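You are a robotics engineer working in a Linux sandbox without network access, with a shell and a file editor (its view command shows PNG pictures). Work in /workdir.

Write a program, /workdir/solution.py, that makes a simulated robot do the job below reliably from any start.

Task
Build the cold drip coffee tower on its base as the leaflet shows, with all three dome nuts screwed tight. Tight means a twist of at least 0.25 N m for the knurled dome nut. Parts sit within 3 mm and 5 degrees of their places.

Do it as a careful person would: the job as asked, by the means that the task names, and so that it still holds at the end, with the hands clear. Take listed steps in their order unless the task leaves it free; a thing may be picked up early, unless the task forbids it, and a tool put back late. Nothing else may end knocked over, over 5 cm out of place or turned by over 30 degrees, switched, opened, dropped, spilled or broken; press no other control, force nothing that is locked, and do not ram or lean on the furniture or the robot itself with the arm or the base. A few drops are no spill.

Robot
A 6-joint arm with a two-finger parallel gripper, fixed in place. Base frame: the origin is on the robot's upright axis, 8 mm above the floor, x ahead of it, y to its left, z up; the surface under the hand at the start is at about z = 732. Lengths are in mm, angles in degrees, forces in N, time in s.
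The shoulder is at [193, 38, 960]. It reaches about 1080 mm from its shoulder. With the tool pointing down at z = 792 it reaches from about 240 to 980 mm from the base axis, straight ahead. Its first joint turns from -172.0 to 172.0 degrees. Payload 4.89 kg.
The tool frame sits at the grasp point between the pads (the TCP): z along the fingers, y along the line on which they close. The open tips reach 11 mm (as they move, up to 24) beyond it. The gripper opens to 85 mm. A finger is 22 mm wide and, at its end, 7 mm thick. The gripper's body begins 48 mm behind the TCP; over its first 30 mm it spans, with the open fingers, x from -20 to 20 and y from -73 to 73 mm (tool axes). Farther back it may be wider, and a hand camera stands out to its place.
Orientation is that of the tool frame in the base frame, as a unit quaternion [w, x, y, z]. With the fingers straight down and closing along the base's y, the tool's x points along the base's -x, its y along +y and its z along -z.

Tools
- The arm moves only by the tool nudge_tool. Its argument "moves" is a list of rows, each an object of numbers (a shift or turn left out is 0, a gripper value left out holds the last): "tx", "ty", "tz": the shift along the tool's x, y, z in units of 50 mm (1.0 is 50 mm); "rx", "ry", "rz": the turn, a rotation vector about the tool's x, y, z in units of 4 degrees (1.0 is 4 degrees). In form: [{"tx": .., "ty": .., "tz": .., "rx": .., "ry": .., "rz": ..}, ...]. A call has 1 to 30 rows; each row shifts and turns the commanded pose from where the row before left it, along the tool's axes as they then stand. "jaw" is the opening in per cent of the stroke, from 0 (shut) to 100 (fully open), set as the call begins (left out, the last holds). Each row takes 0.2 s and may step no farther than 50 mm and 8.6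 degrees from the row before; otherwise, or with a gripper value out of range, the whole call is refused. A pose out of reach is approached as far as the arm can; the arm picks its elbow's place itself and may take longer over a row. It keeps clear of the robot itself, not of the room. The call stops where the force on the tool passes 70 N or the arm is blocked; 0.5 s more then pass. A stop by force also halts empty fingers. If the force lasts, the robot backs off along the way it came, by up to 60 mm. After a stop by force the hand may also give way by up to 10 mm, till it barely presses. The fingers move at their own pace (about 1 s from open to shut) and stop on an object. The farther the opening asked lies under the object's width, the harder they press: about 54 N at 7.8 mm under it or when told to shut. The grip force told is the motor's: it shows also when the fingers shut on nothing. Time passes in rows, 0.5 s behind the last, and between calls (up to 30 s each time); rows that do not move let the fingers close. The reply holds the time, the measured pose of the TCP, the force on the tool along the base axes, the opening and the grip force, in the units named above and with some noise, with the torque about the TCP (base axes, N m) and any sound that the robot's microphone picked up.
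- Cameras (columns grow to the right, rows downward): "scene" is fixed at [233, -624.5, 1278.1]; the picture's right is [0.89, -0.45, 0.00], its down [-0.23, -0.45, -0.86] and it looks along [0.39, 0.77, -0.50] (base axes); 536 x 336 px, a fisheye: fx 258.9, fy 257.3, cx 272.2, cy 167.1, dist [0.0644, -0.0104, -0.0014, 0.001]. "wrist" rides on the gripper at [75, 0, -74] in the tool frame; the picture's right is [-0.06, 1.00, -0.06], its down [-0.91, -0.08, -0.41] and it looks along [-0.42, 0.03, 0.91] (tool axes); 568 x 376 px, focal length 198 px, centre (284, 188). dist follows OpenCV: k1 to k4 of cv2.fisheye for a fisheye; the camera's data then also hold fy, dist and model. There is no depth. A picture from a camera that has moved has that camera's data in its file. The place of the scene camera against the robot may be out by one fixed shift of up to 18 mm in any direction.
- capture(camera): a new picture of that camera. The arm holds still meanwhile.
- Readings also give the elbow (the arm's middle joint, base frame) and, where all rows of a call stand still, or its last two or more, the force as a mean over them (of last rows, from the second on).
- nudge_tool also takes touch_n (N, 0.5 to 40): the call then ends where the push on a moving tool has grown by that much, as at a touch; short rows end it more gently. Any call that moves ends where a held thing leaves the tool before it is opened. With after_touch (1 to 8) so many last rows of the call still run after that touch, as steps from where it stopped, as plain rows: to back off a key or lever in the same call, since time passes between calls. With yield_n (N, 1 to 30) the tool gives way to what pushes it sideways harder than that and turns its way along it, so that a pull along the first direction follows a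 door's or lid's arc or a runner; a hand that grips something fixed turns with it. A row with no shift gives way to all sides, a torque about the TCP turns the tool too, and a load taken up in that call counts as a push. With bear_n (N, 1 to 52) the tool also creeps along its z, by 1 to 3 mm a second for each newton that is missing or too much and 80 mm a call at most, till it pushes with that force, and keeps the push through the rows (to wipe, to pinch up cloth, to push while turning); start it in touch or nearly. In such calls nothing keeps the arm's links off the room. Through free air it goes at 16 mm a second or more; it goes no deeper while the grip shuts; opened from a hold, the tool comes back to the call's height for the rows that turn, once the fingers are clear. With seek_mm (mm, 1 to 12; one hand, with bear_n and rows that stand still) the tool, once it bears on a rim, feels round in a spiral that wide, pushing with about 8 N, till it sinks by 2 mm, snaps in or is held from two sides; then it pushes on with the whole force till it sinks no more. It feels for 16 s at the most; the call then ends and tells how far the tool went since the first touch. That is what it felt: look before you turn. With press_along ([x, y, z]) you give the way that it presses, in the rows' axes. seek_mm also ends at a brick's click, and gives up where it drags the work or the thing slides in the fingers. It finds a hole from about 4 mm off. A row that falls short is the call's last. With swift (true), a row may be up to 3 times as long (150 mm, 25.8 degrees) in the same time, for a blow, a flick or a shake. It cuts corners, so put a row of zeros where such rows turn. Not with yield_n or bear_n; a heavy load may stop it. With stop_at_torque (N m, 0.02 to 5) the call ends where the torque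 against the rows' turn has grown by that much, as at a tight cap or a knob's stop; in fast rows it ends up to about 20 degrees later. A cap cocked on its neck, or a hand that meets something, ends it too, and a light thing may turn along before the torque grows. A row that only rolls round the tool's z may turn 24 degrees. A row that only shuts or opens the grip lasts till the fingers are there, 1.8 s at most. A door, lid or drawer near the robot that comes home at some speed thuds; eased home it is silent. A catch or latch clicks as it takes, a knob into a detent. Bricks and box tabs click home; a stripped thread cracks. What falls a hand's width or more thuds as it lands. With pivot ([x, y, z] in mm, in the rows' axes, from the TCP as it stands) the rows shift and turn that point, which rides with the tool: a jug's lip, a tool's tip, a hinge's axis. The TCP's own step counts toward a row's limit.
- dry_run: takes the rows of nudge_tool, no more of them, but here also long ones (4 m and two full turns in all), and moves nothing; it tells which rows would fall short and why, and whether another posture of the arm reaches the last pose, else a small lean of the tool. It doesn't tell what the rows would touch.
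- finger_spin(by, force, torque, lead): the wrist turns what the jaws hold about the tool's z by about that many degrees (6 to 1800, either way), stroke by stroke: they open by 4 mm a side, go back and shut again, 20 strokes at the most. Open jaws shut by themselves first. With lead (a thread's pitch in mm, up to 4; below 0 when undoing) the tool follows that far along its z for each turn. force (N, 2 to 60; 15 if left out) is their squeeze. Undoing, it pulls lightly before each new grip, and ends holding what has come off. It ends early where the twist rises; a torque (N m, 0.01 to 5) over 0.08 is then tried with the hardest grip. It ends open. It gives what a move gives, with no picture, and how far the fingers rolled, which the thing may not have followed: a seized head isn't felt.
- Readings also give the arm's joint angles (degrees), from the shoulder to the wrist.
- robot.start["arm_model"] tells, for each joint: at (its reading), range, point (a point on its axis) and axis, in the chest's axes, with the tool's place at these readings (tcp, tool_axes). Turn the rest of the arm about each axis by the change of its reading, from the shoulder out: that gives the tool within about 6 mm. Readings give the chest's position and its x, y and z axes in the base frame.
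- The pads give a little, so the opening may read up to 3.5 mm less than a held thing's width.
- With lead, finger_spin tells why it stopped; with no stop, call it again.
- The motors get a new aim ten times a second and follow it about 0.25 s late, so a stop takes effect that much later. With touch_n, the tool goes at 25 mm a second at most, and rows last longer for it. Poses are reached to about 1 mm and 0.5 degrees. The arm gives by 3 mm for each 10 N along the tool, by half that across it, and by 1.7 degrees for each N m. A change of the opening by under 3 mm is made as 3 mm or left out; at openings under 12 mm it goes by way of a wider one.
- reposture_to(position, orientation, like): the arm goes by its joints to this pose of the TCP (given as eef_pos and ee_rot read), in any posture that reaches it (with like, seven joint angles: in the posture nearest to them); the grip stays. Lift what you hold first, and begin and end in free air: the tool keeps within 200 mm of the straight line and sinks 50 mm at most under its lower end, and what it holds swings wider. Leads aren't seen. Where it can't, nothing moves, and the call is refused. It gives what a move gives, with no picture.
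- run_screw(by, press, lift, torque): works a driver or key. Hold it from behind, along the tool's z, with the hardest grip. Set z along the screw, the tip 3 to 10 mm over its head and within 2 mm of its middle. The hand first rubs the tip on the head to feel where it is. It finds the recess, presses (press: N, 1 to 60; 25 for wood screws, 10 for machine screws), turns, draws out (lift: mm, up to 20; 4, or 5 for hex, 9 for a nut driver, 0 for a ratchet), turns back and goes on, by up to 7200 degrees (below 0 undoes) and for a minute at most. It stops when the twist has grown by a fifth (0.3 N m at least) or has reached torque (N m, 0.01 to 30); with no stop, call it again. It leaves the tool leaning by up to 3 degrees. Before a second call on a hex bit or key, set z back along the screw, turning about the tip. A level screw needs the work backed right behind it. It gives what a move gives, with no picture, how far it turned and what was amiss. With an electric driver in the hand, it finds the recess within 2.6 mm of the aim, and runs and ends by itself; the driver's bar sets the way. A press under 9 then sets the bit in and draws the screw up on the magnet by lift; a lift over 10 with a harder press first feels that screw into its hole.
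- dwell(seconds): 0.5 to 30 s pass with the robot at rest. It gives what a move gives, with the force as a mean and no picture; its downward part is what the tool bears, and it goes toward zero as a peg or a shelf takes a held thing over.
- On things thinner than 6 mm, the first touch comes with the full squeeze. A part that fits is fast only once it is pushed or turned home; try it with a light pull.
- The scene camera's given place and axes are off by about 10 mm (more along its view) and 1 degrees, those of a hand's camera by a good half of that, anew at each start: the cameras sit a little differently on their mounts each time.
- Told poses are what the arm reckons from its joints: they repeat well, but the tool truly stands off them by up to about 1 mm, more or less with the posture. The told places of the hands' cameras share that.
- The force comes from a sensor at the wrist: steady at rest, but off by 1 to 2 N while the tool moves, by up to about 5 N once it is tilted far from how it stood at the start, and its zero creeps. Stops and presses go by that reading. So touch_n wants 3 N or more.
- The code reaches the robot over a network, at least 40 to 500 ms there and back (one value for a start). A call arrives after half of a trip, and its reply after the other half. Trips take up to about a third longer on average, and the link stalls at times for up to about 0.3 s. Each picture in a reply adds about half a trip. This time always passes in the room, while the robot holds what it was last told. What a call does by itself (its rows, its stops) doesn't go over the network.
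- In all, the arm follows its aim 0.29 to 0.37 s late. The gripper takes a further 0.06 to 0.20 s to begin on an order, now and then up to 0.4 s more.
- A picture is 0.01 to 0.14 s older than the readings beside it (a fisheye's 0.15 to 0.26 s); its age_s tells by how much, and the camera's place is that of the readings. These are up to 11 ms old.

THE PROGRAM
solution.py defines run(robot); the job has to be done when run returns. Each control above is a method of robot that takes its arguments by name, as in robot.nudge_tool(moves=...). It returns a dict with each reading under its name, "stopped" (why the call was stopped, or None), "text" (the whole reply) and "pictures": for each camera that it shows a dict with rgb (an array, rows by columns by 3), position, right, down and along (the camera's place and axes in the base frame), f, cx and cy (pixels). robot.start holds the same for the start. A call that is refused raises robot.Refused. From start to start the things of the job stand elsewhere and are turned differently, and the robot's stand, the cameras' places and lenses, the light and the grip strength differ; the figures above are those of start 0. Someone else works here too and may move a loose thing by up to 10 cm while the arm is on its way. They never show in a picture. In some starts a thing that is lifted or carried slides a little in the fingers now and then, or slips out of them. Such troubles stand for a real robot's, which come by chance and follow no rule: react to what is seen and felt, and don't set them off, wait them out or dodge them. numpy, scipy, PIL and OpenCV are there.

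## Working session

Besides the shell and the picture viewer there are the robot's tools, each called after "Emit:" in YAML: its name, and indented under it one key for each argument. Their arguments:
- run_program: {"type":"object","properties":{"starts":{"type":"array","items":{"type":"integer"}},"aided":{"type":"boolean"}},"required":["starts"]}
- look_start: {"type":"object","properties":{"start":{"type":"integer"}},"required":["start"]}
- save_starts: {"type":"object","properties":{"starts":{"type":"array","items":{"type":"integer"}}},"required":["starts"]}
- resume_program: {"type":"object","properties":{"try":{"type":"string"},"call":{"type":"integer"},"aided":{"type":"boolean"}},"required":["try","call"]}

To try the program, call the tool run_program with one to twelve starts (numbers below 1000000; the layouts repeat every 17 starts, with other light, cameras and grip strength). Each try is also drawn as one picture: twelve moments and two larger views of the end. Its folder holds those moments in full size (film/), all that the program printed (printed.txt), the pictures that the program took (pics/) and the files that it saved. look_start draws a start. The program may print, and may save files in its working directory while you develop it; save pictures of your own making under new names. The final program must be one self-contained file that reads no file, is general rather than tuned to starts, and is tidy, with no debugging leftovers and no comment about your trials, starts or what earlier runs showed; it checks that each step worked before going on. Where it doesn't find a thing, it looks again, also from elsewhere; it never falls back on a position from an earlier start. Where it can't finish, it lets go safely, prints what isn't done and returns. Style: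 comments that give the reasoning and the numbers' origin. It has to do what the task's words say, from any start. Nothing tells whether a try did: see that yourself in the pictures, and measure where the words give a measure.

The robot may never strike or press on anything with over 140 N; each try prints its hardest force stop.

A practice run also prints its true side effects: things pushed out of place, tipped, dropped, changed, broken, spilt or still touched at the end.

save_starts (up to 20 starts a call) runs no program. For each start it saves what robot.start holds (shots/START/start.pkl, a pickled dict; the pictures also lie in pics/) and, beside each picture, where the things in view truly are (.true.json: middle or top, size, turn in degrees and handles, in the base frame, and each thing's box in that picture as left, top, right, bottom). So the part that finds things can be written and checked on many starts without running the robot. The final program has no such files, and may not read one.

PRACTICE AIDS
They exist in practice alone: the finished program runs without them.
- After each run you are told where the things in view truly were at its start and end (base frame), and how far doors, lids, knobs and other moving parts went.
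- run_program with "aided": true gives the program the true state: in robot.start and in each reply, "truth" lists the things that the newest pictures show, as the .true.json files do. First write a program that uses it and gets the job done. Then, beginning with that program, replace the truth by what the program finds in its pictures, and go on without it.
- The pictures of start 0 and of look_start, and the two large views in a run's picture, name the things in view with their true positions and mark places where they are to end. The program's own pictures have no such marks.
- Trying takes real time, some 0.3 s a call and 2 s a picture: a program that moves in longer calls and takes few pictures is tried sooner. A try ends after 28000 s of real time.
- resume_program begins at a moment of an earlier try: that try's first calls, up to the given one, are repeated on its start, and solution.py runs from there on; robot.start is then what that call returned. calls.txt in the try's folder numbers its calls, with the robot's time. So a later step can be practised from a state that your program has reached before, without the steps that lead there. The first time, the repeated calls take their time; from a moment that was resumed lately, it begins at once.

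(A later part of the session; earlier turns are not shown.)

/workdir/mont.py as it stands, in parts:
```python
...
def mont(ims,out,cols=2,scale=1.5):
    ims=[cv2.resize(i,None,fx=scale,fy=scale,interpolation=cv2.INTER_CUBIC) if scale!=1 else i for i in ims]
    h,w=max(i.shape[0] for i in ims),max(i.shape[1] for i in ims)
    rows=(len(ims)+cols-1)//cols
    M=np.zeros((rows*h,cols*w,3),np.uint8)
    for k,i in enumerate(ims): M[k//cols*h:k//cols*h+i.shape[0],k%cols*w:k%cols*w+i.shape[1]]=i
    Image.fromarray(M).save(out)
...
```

View /workdir/tmp/m3.png

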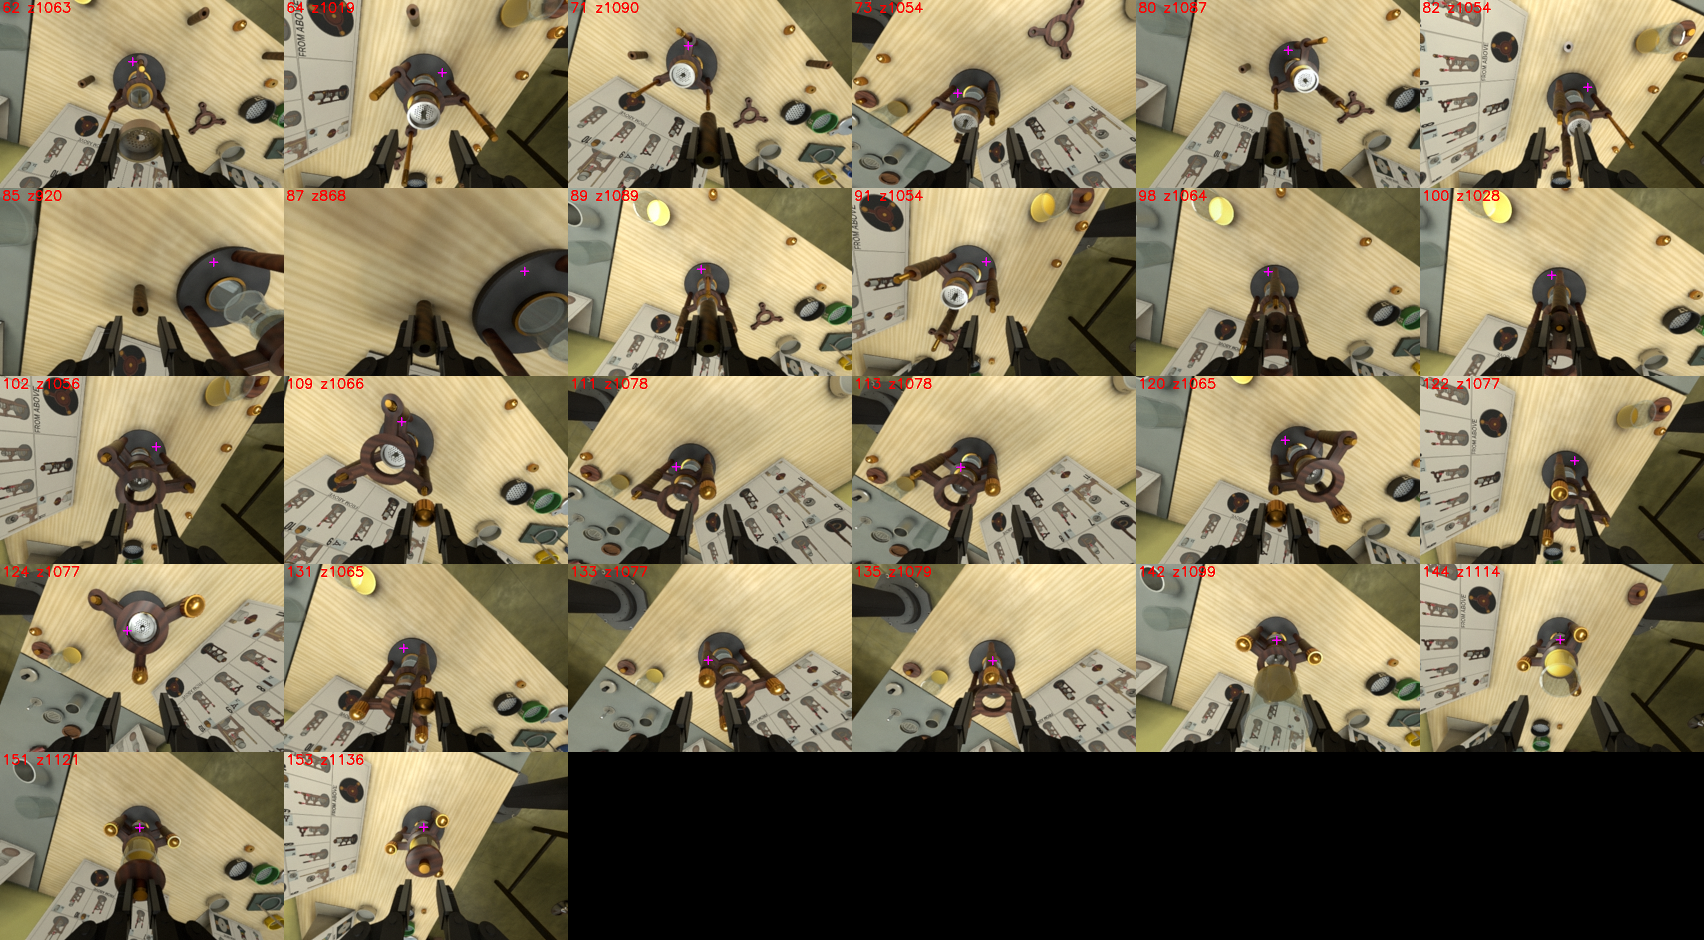

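```bash
cd /workdir && sed -n 350,526p src/e_work.py && sed -n 1,25p src/d_job.py && cat tw.py
```

```text
            return self.draw_near()
        return self.set_aside(body, [body])

    # ---- the nuts ----

    def grip_nut(self, wanted):
        """Shuts on a nut with about that force, if the gripper has it; returns the force. That
        grows evenly from an opening 2 mm over the nut's width on, at a rate that each grip tells."""
        arm, width = self.arm, BANDS[NUT][0][0] * self.base.scale
        squeeze = np.clip(wanted / self.grip_rate, 4.2, 14)
        arm.jaws(max(width + 2 - squeeze, 12))
        if not arm.gripping() or abs(arm.opening - width) > 4:
            raise Setback("the fingers have lost the nut")
        self.grip_rate = np.sqrt(self.grip_rate * arm.reply["gripper_force"] / squeeze)
        return arm.reply["gripper_force"]

    def release_nut(self, tcp, side):
        """Takes the load off, since the fingers would jump as they open, and goes to a new hold."""
        arm = self.arm
        for _ in range(3):
            if abs(arm.reply["force"][2]) > 5:
                arm.twirl(arm.aim[0] + 0.35 * arm.reply["force"][2] * UP, arm.side, 8, loaded=True)
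        arm.twirl(tcp, side, 22, opening=BANDS[NUT][0][0] * self.base.scale + 9)
        if np.linalg.norm(arm.tcp - tcp) > 1.2:
            arm.settle(tcp, arm.aim[1])

    def screw_down(self, nut):
        """Runs a nut from where it stands on its rod down to the shelf, and tightens it;
        returns the twist that it has borne, or None if the tower has begun to wander."""
        arm, height, twists = self.arm, max(self.height_left(nut), 0), [0]
        first, last = 140, -160  # what the last joint allows, with some to spare
        grip = Grip(nut, BANDS[NUT][0], arm.bearing(nut.place) + first, 0)
        seat = grip.tcp - (height - 2.5) * UP  # the tips stay 4.5 mm over the shelf
        arm.jaws(grip.width + 9)
        self.reach_for(nut, (seat + height * UP, grip.tool))
        for _ in range(int((height + 2) / PITCH * 360 / (first - last)) + 5):
            # On the last turn the hand bears down (2.5 N a millimetre), so that the base stays
            # put, and goes slowly, as the stop comes 0.3 s late. A free nut takes 0.04 N m.
            lower = max(height - PITCH * (first - last) / 360, 0)
            force = self.grip_nut(34 if lower > 1 else 48)  # harder grips make the tower chatter
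            press, pace = (0, 22) if lower > 1 else (min(force, 50) / 10, 6)
            if press:
                arm.twirl(seat + (height - press) * UP, first, 8, loaded=True)
            snug = arm.twirl(seat + (lower - press) * UP, last, pace, loaded=True, stop_at_torque=0.12)
            height = max(height - PITCH * (first - arm.side) / 360, 0)
            if snug:
                twists.append(self.tighten(seat + height * UP))
                if max(twists) >= TIGHT or sum(twist > 0.15 for twist in twists) == 3:
                    break
            elif apart(arm.tcp, seat) > 1.8:
                return None  # held off the hand's axis, the nut rocks the tower and draws the hand aside
            self.release_nut(seat + height * UP, first)
        self.release_nut(seat + height * UP, arm.side)
        return max(twists)

    def tighten(self, tcp):
        """Turns a nut on in steps of 4 degrees, each worth some 0.08 N m; returns the greatest
        twist that two readings have shown."""
        arm, twists = self.arm, [0, 0]
        # The knurl has twelve flats, on which the pads hold twice as well as on its corners.
        self.release_nut(tcp, arm.side + 30 * np.ceil(max(-60 - arm.side, 0) / 30))
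        zero = arm.reply["wrist_torque"][2]
        push, press, stalls = min(0.6 * self.grip_nut(50) - 12, 14), 0, 0
        height, flats = arm.tcp[2], arm.opening
        for step in range(20):
            press = np.clip(press + 0.35 * (push - arm.reply["force"][2]), 0, max(push, 0) / 2)
            arm.twirl(tcp - press * UP, arm.side - 4 * (step > 0), 8, loaded=True)
            twists.append(arm.reply["wrist_torque"][2] - zero)
            if step > 4 and max(twists[-4:]) < 0.1:
                break  # it still runs freely
            # The loose base may turn along from 0.2 N m on, unless the hand bears down on it.
            # But what the pads spend on bearing down, they lack for the twist.
            slid, flats = height - arm.tcp[2], min(flats, arm.opening)
            if slid > 1.2 or arm.opening > flats + 0.6:
                push = max(push - 5, 0)
            elif 0.13 < twists[-1] < twists[-2] + 0.05:
                push, stalls = min(push + 10, 48), stalls + 1
            if sorted(twists)[-2] >= TIGHT or slid > 3 or stalls > 6:
                break
        return sorted(twists)[-2]

    def fasten(self, nut):
        """Screws a nut tight, looking anew whenever the tower has moved; returns the nut as it is
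        then found, and the twist that it has borne."""
        twist = None
        for _ in range(14):
            if self.spare_for_nuts(self.base) < 2:
                self.draw_near()
                nut = self.on_tower()
            else:
                twist = self.screw_down(nut)
                self.let_go(nut)
                nut = self.on_tower(pivot=nut.place)
            if nut is None or twist is not None:
                break
        return nut, twist or 0

    # ---- step by step ----

    def fit_part(self):
        """Takes the next part to its place; returns it as it is found there."""
        for _ in range(6):
            goal, lift = self.goal()
            choice = [b for b in self.loose if b.shape is goal.shape]
            if not choice:
                raise Setback(f"no {goal.shape.name} is to be seen")
            if goal.shape is NUT and self.spare_for_nuts(self.base) < 7:
                self.draw_near()
                continue
            choice = [b for b in choice if apart(b.place, goal.place) < 5] or choice
            goals = [goal.moved(by=a * UP) for a in range(0, 360, 10 if goal.shape.round else 120)]
            plans = [(*self.plan(body, goals if body.lean < 45 else [], lift + 12), body) for body in choice]
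            _, grip, heading, body = min(plans, key=lambda plan: plan[0])
            if grip is None:
                self.make_way(body)
            elif self.take(body, grip):
                felt = self.put(grip, heading)
                self.let_go(self.in_hand())
                if felt and goal.shape is FILTER:
                    return self.goal()[0]  # behind the cylinder's glass it hardly shows
                return self.on_tower(heading, grip.tilt)
        raise Setback(f"the {goal.shape.name} can't be brought to the tower")

    def add_part(self, part=None):
        """The leaflet's next step; its part may be on the tower already."""
        shape = LEAFLET_ORDER[len(self.built)]
        if part is not None and shape is not NUT and self.height_left(part) > 2.2:
            self.loose.append(part)
            part = None
        part, twist = part or self.fit_part(), TIGHT
        if part is not None and shape is NUT:
            part, twist = self.fasten(part)
        if part is None or abs(self.height_left(part)) > (3 if shape is NUT else 2.2) or twist < 0.15:
            raise Setback(f"the {shape.name} does not sit in its place")
        if twist < 0.28:
            self.doubts.append(f"a dome nut could be tightened to {twist:.2f} N m only")
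        self.built.append(part)
        self.vacated, self.bad_grips, self.blocked = None, [], []

    def take_stock(self, spread):
        """Looks at everything anew; returns the next part if it has got onto the tower."""
        views = self.survey(spread)
        part = None if self.vacated is None else self.on_tower()
        self.forget_gone(self.loose, views)
        self.find_parts(views, LEAFLET_ORDER[len(self.built) + (part is not None):])
        return part

    def back_off(self):
        """Frees the hand after a setback, and draws it up."""
        if self.holding():
            self.set_down([self.vacated] + self.free_places(self.vacated, self.vacated.lean))
        self.held = None
        if self.arm.gripping():
            self.arm.jaws(self.arm.opening + 9)
        if self.base:
            self.arm.rise(self.lookout(raised(self.arm.pose, 60))[0][2] - self.arm.tcp[2], 12)


def run(robot):
    job, setbacks = Job(robot), []
    while len(job.built) < len(LEAFLET_ORDER) and setbacks.count(len(job.built)) < 6 and len(setbacks) < 16:
        try:
            job.back_off()
            # Each new look at the same step is from other places.
            part = job.take_stock((1, 1, 1.3, 0.7, 1.5, 1.15)[setbacks.count(len(job.built))])
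            job.add_part(part)
            while len(job.built) < len(LEAFLET_ORDER):
                job.add_part()
        except (Setback, robot.Refused) as setback:
            print("Setback:", setback)
            setbacks.append(len(job.built))
    try:
        job.back_off()
    except (Setback, robot.Refused) as setback:
        job.doubts.append(f"the hand is not clear ({setback})")
    undone = job.doubts + [f"the {shape.name} is not built in" for shape in LEAFLET_ORDER[len(job.built):]]
    print("Not done: " + "; ".join(undone) if undone else "The tower is built.")


# --------------------------------------------------------------------------
# Telling the parts from the neighbouring kits' look-alikes
# --------------------------------------------------------------------------

# Bounds on logarithms of: brightness against the bench; red/green and green/blue
# against the grey base plate; and the spread of the brightness round the part.
WALNUT = [(-1.3, -0.15), (0.1, 0.5), (0.05, 0.6), (0, 0.2)]
BRASS = [(-0.9, 0.5), (0.02, 0.4), (0.28, 3), (0, 0.3)]
DOMED_BRASS = [(-1.8, -0.3), (0.1, 0.5), (0.55, 3), (0.17, 1)]
PALE = [(-0.45, 0.9), (-0.07, 0.06), (-0.1, 0.2), (0, 0.22)]
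CLEAR = [(-0.35, 0.12), (-0.08, 0.06), (0, 0.28), (0, 0.13)]
# The circle (r, z) on each part where its material shows from above.
MATERIALS = {FLASK: (12, 30, CLEAR), SHELF: (29, 12, WALNUT), CYLINDER: (24.5, 38, BRASS),
             FILTER: (11, 6, PALE), SPREADER: (17, 9, PALE), PILLAR: (8, 60, WALNUT),
             NUT: (7, 19, DOMED_BRASS), VESSEL: (16, 17, BRASS), LID: (19, 11.3, WALNUT)}
# The share of a part's edges that has to show: from afar, from close by, and on the tower.
# Each lies about midway between what the part gives and what other things or its empty place
# give: a dome nut has 0.6 to 0.9, for instance, and a bare rod 0.2.
LEAST_MATCH = {FLASK: (0.3, 0.26, 0.35), SHELF: (0.42, 0.42, 0.35), CYLINDER: (0.33, 0.38, 0.42),
               FILTER: (0.42, 0.42, 0.3), SPREADER: (0.42, 0.42, 0.43), PILLAR: (0.42, 0.5, 0.35),
               NUT: (0.42, 0.5, 0.38), VESSEL: (0.2, 0.33, 0.33), LID: (0.42, 0.5, 0.48)}


import sys,re,glob
for d in sorted(glob.glob('/workdir/runs/'+sys.argv[1]+'*')):
    on=False;print(d.split('/')[-1])
    for l in open(d+'/log.txt'):
        if 'MARK tighten' in l: on=True;o=[];c=l.split()[0]
        m=re.search(r'-> \[.*?, .*?, (.*?)\] F \[.*?, .*?, (.*?)\] T \[.*?, .*?, (.*?)\] o (\S+) (\S+)',l)
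        if on and m: o.append([float(x) for x in m.groups()])
        if on and '] tighten' in l:
            on=False;k=max(i for i,x in enumerate(o) if x[4]<3);o=o[k+1:]
            print(' ',c[1:],'g%.0f F%.0f dz%.1f do%.1f'%(o[0][4],max(x[1] for x in o),o[0][0]-min(x[0] for x in o),max(x[3] for x in o)-min(x[3] for x in o)),' '.join('%d'%round(100*x[2]) for x in o[1:]),'=',l.split('=>')[1].strip())
        if '] screw_down' in l: print('  --')
```

```bash
cd /workdir && cat > t81.py <<'E'
import glob,cv2,json,numpy as np
from PIL import Image
from mont import mont
d='runs/052_start256'
F=sorted(glob.glob(d+'/pics/*_wrist.png'),key=lambda f:(len(f),f))
ims=[]
for i in (111,112,113,114,122,123,124,125,133,134,135,136):
    im=np.array(Image.open(F[i]).convert('RGB')).copy()
    cv2.putText(im,'%d'%i,(4,24),0,0.9,(255,0,0),2);ims.append(im);print(i,F[i])
mont(ims,'tmp/m3.png',4,0.8)
E
python3 t81.py; wc -l runs/052_start256/calls.txt; awk '{print $1,$2,$4}' runs/052_start256/calls.txt | awk '{k=$3; if(k==p){n++} else {if(p=="nudge_tool"&&n>8)print s,t,n; p=k;n=1;s=$1;t=$2}}'; cat mk.py; cat src/z_dev.py
```

```text
111 runs/052_start256/pics/355_wrist.png
112 runs/052_start256/pics/357_wrist.png
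113 runs/052_start256/pics/407_wrist.png
114 runs/052_start256/pics/409_wrist.png
122 runs/052_start256/pics/433_wrist.png
123 runs/052_start256/pics/436_wrist.png
124 runs/052_start256/pics/486_wrist.png
125 runs/052_start256/pics/488_wrist.png
133 runs/052_start256/pics/511_wrist.png
134 runs/052_start256/pics/513_wrist.png
135 runs/052_start256/pics/586_wrist.png
136 runs/052_start256/pics/588_wrist.png
591 runs/052_start256/calls.txt
315 655.3 46
389 834.6 47
463 1020.6 69
#!/usr/bin/env python3
"""mk.py [final] | [resume RUN CALL] [extra FILE]"""
import sys,glob,pickle,base64
a=sys.argv[1:]
s=''.join(open(f).read() for f in sorted(glob.glob('/workdir/src/[a-y]_*.py')))
if 'final' not in a:
    d=open('/workdir/src/z_dev.py').read().replace('#TRACES',open('/workdir/traces.py').read())
    if 'resume' in a:
        i=a.index('resume');m=pickle.load(open(glob.glob('/workdir/runs/'+a[i+1]+'*')[0]+'/marks.pkl','rb'))
        d=d.replace('_RESUME = None','_RESUME = %r'%base64.b64encode(pickle.dumps(m[int(a[i+2])])).decode())
    if 'extra' in a: d=d.replace('#EXTRA',open(a[a.index('extra')+1]).read())
    s+=d
compile(s,'solution.py','exec')
open('/workdir/solution.py','w').write(s);print(len(s.splitlines()),'lines')


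# ======================= development wrapper =======================
import pickle, time, traceback, base64, zlib
np.set_printoptions(suppress=True, linewidth=220, precision=2)
_SH = {s.name: s for s in LEAFLET_ORDER + [BASE]}
_TN = {FLASK: 'drip flask', SHELF: 'tower shelf', CYLINDER: 'coffee cylinder', FILTER: 'ceramic filter', SPREADER: 'drip spreader',
       PILLAR: 'tower pillar', NUT: 'knurled dome nut', VESSEL: 'water vessel', LID: 'tower lid', BASE: 'tower base'}
class _D: calls = 0; pics = []; lines = []; job = None; truth = None; clock = 0; marks = {}; depth = 0
def _log(*a):
    _D.lines.append('[c%d p%d t%.0f] ' % (_D.calls, len(_D.pics) - 1, _D.clock) + ' '.join(str(x) for x in a))
def _pack(x):
    if isinstance(x, Body): return ('BODY', x.shape.name, x.place.tolist(), x.axes.tolist(), float(x.scale))
    if isinstance(x, np.ndarray): return ('ARR', x.tolist(), x.shape)
    if isinstance(x, (list, tuple)): return type(x)(_pack(y) for y in x)
    if isinstance(x, np.generic): return x.item()
    return x if isinstance(x, (int, float, str, bool, type(None))) else None
def _unpack(x):
    if isinstance(x, tuple) and x and isinstance(x[0], str):
        if x[0] == 'BODY': return Body(_SH[x[1]], *x[2:])
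        if x[0] == 'ARR': return np.array(x[1]).reshape(x[2])
    if isinstance(x, (list, tuple)): return type(x)(_unpack(y) for y in x)
    return x
def _state():
    j = _D.job
    d = {k: _pack(v) for k, v in vars(j).items() if k not in ('arm', 'first_blots')}
    d['mount'] = _pack(j.arm.mount.error)
    return d
def _true(b):
    best = None
    for o in _D.truth or []:
        if o['name'] == _TN[b.shape] and 'centre' in o:
            c = np.r_[o['centre'][:2], o['foot_top_z'][0]]
            if b.shape is SHELF: c = c - 16.5 * b.scale * level(o['yaw'] + 90.)
            if best is None or np.linalg.norm(c - b.place) < np.linalg.norm(best[0] - b.place): best = (c, o)
    return '' if best is None else ' err%s tilt%s' % ((b.place - best[0]).round(1), best[1].get('tilt'))
def _show(x):
    if isinstance(x, Body): return '%s@%s lean%.1f%s%s' % (x.shape.name, x.place.round(2), x.lean, '' if x.shape.round else ' yaw%.2f' % bearing_of(x.axes[:, 0]), _true(x))
    if isinstance(x, Grip): return 'grip(h%.0f t%.0f w%.1f)' % (heading_of(x.tool), x.tilt, x.width)
    if isinstance(x, View): return 'view'
    if isinstance(x, np.ndarray) and x.shape == (3, 3): return 'R(h%.0f t%.0f)' % (heading_of(x), np.degrees(np.arccos(np.clip(-x[2, 2], -1, 1))))
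    if isinstance(x, (list, tuple)): return '(' + ', '.join(_show(y) for y in x) + ')' if len(x) < 5 else '(%d)' % len(x)
    if isinstance(x, (float, np.floating)): return '%.2f' % x
    return str(x)
class _Robot:
    def __init__(s, r): s.r = r; s.start = r.start; s.Refused = r.Refused
    def __getattr__(s, name):
        f = getattr(s.r, name)
        def call(**kw):
            _D.calls += 1
            r = f(**kw)
            _D.clock = r.get('clock', _D.clock)
            if name == 'capture':
                a = _D.job.arm; p = dict(r['pictures'][kw['camera']]); _D.truth = r.get('truth')
                p.update(rgb=None, tcp=a.tcp.copy(), R=a.tool.copy(), opening=a.opening, truth=r.get('truth'), call=_D.calls, state=_state())
                _D.pics.append(p)
            else:
                o = {k: (len(v) if k == 'moves' else np.round(np.asarray(v, float), 2)) for k, v in kw.items()}
                _log('    .', name, ' '.join('%s=%s' % kv for kv in o.items()), '->', r.get('eef_pos'), 'F', r.get('force'), 'T', r.get('wrist_torque'), 'o', r.get('opening'), r.get('gripper_force'), (r.get('stopped') or '')[:110],
                     {k: v for k, v in r.items() if not k.startswith('stopped') and k not in ('stopped', 'text', 'clock', 'eef_pos', 'ee_rot', 'force', 'wrist_torque', 'opening', 'gripper_force', 'joint angles', 'elbow', 'chest position', 'chest axes', 'pictures', 'truth', 'mean force', "joints allow a turn about the tool's z of")} or '',
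                     repr(r['text'][:600]) if name not in ('nudge_tool', 'dwell') or 'seek_mm' in kw else '')
            return r
        return call
def _trace(name, after=None, args=True):
    if not hasattr(Job, name): return
    f = getattr(Job, name)
    def g(self, *a, **k):
        if name in ('add_part', 'screw_down', 'tighten', 'put'):
            _D.marks[_D.calls] = _state(); _log('MARK', name, _D.calls, 'built', len(self.built))
        try:
            r = f(self, *a, **k)
        except Setback as e:
            _log('!!', name, 'Setback:', e); raise
        _log(name, _show(list(a)) if args else '', '=>', _show(r), after(self, a, r) if after else '')
        return r
    setattr(Job, name, g)
#TRACES
_init = Job.__init__
_RESUME = None
def _init2(self, robot):
    _init(self, robot); _D.job = self
    if _RESUME:
        d = pickle.loads(base64.b64decode(_RESUME))
        self.arm.mount.error = _unpack(d.pop('mount')); self.arm.mount.known = True
        for k, v in d.items(): setattr(self, k, _unpack(v))
        self.first_blots = np.zeros((561, 561), np.float32)
Job.__init__ = _init2
_run = run
#EXTRA
def run(robot):
    t = time.time(); c = time.process_time()
    try:
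        _run(_Robot(robot))
    except Exception:
        print(traceback.format_exc()[-200:]); _log(traceback.format_exc())
    open('log.txt', 'w').write('\n'.join(_D.lines) + '\n')
    for p in _D.pics: p['rgb'] = None
    pickle.dump(_D.pics, open('meta.pkl', 'wb')); pickle.dump(_D.marks, open('marks.pkl', 'wb'))
    print('built', len(_D.job.built), 'calls', _D.calls, 'pics', len(_D.pics), 'clock %.0f cpu %.0f MB %d' % (_D.clock, time.process_time() - c, __import__('resource').getrusage(0).ru_maxrss // 1024))
```

View /workdir/tmp/m3.png

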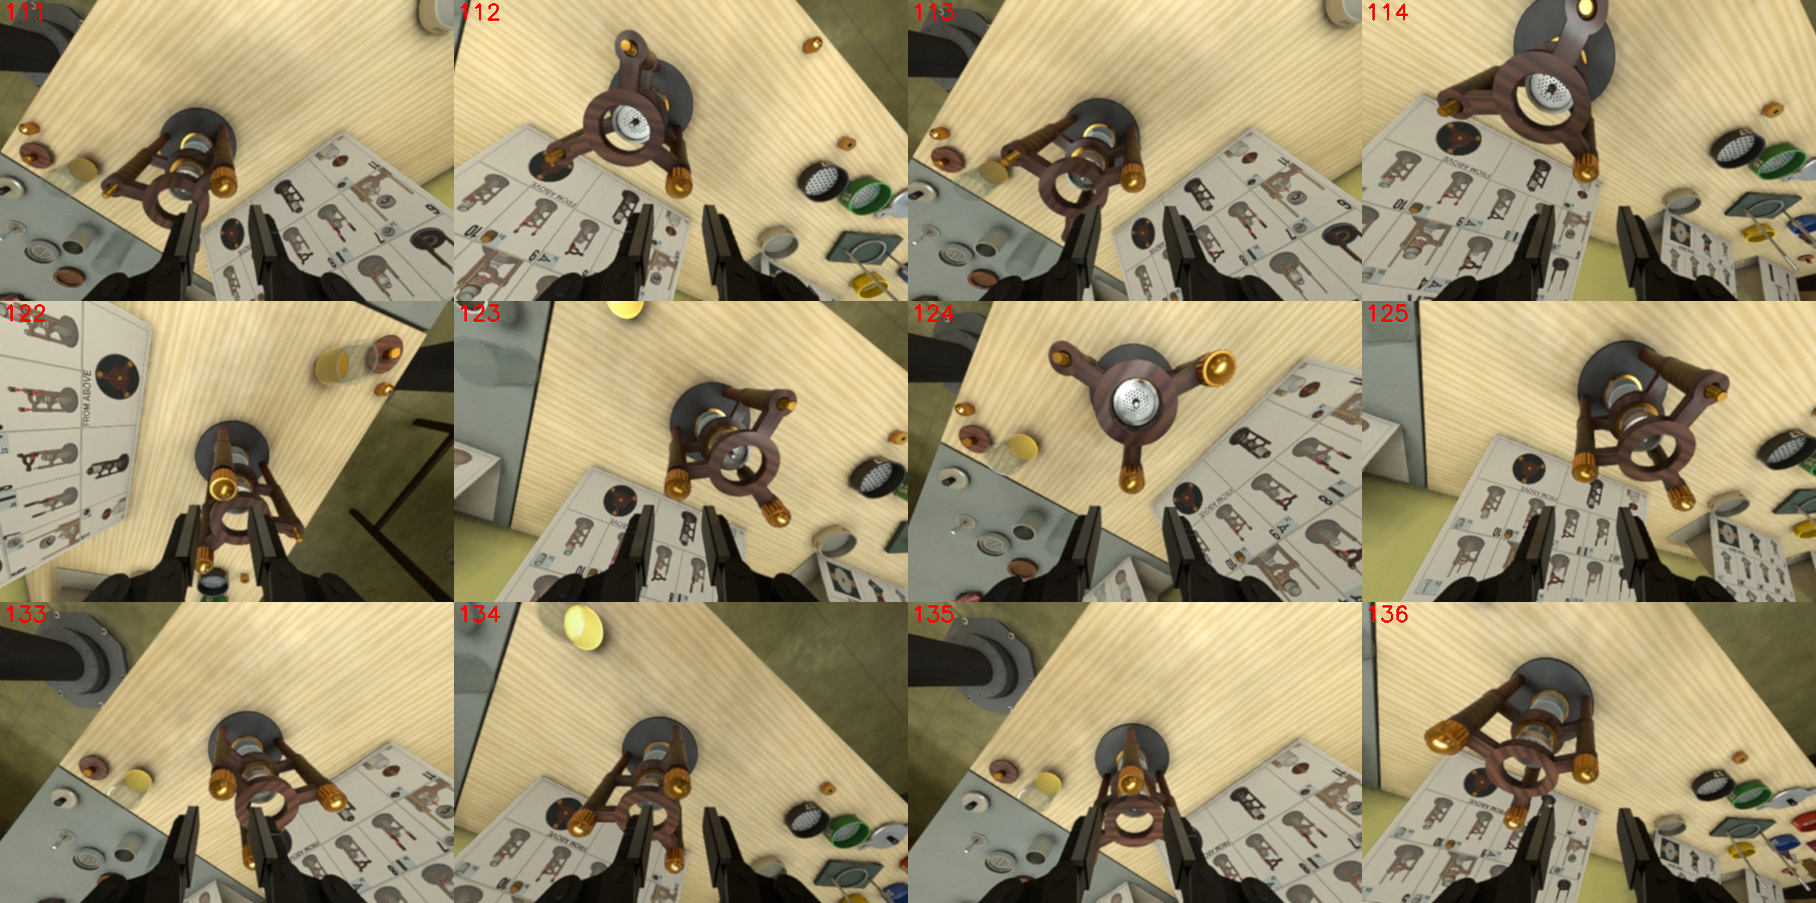

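```bash
cd /workdir && for d in runs/052_*; do cmp solution.py $d/solution.py || echo "differs $d"; done; echo checked; grep -l "The tower is built" runs/052_*/printed.txt | wc -l; ls -d runs/052_* | wc -l; python3 -c "import solution; print(callable(solution.run), solution.TIGHT)"
```

```text
checked
10
11
True 0.33
```

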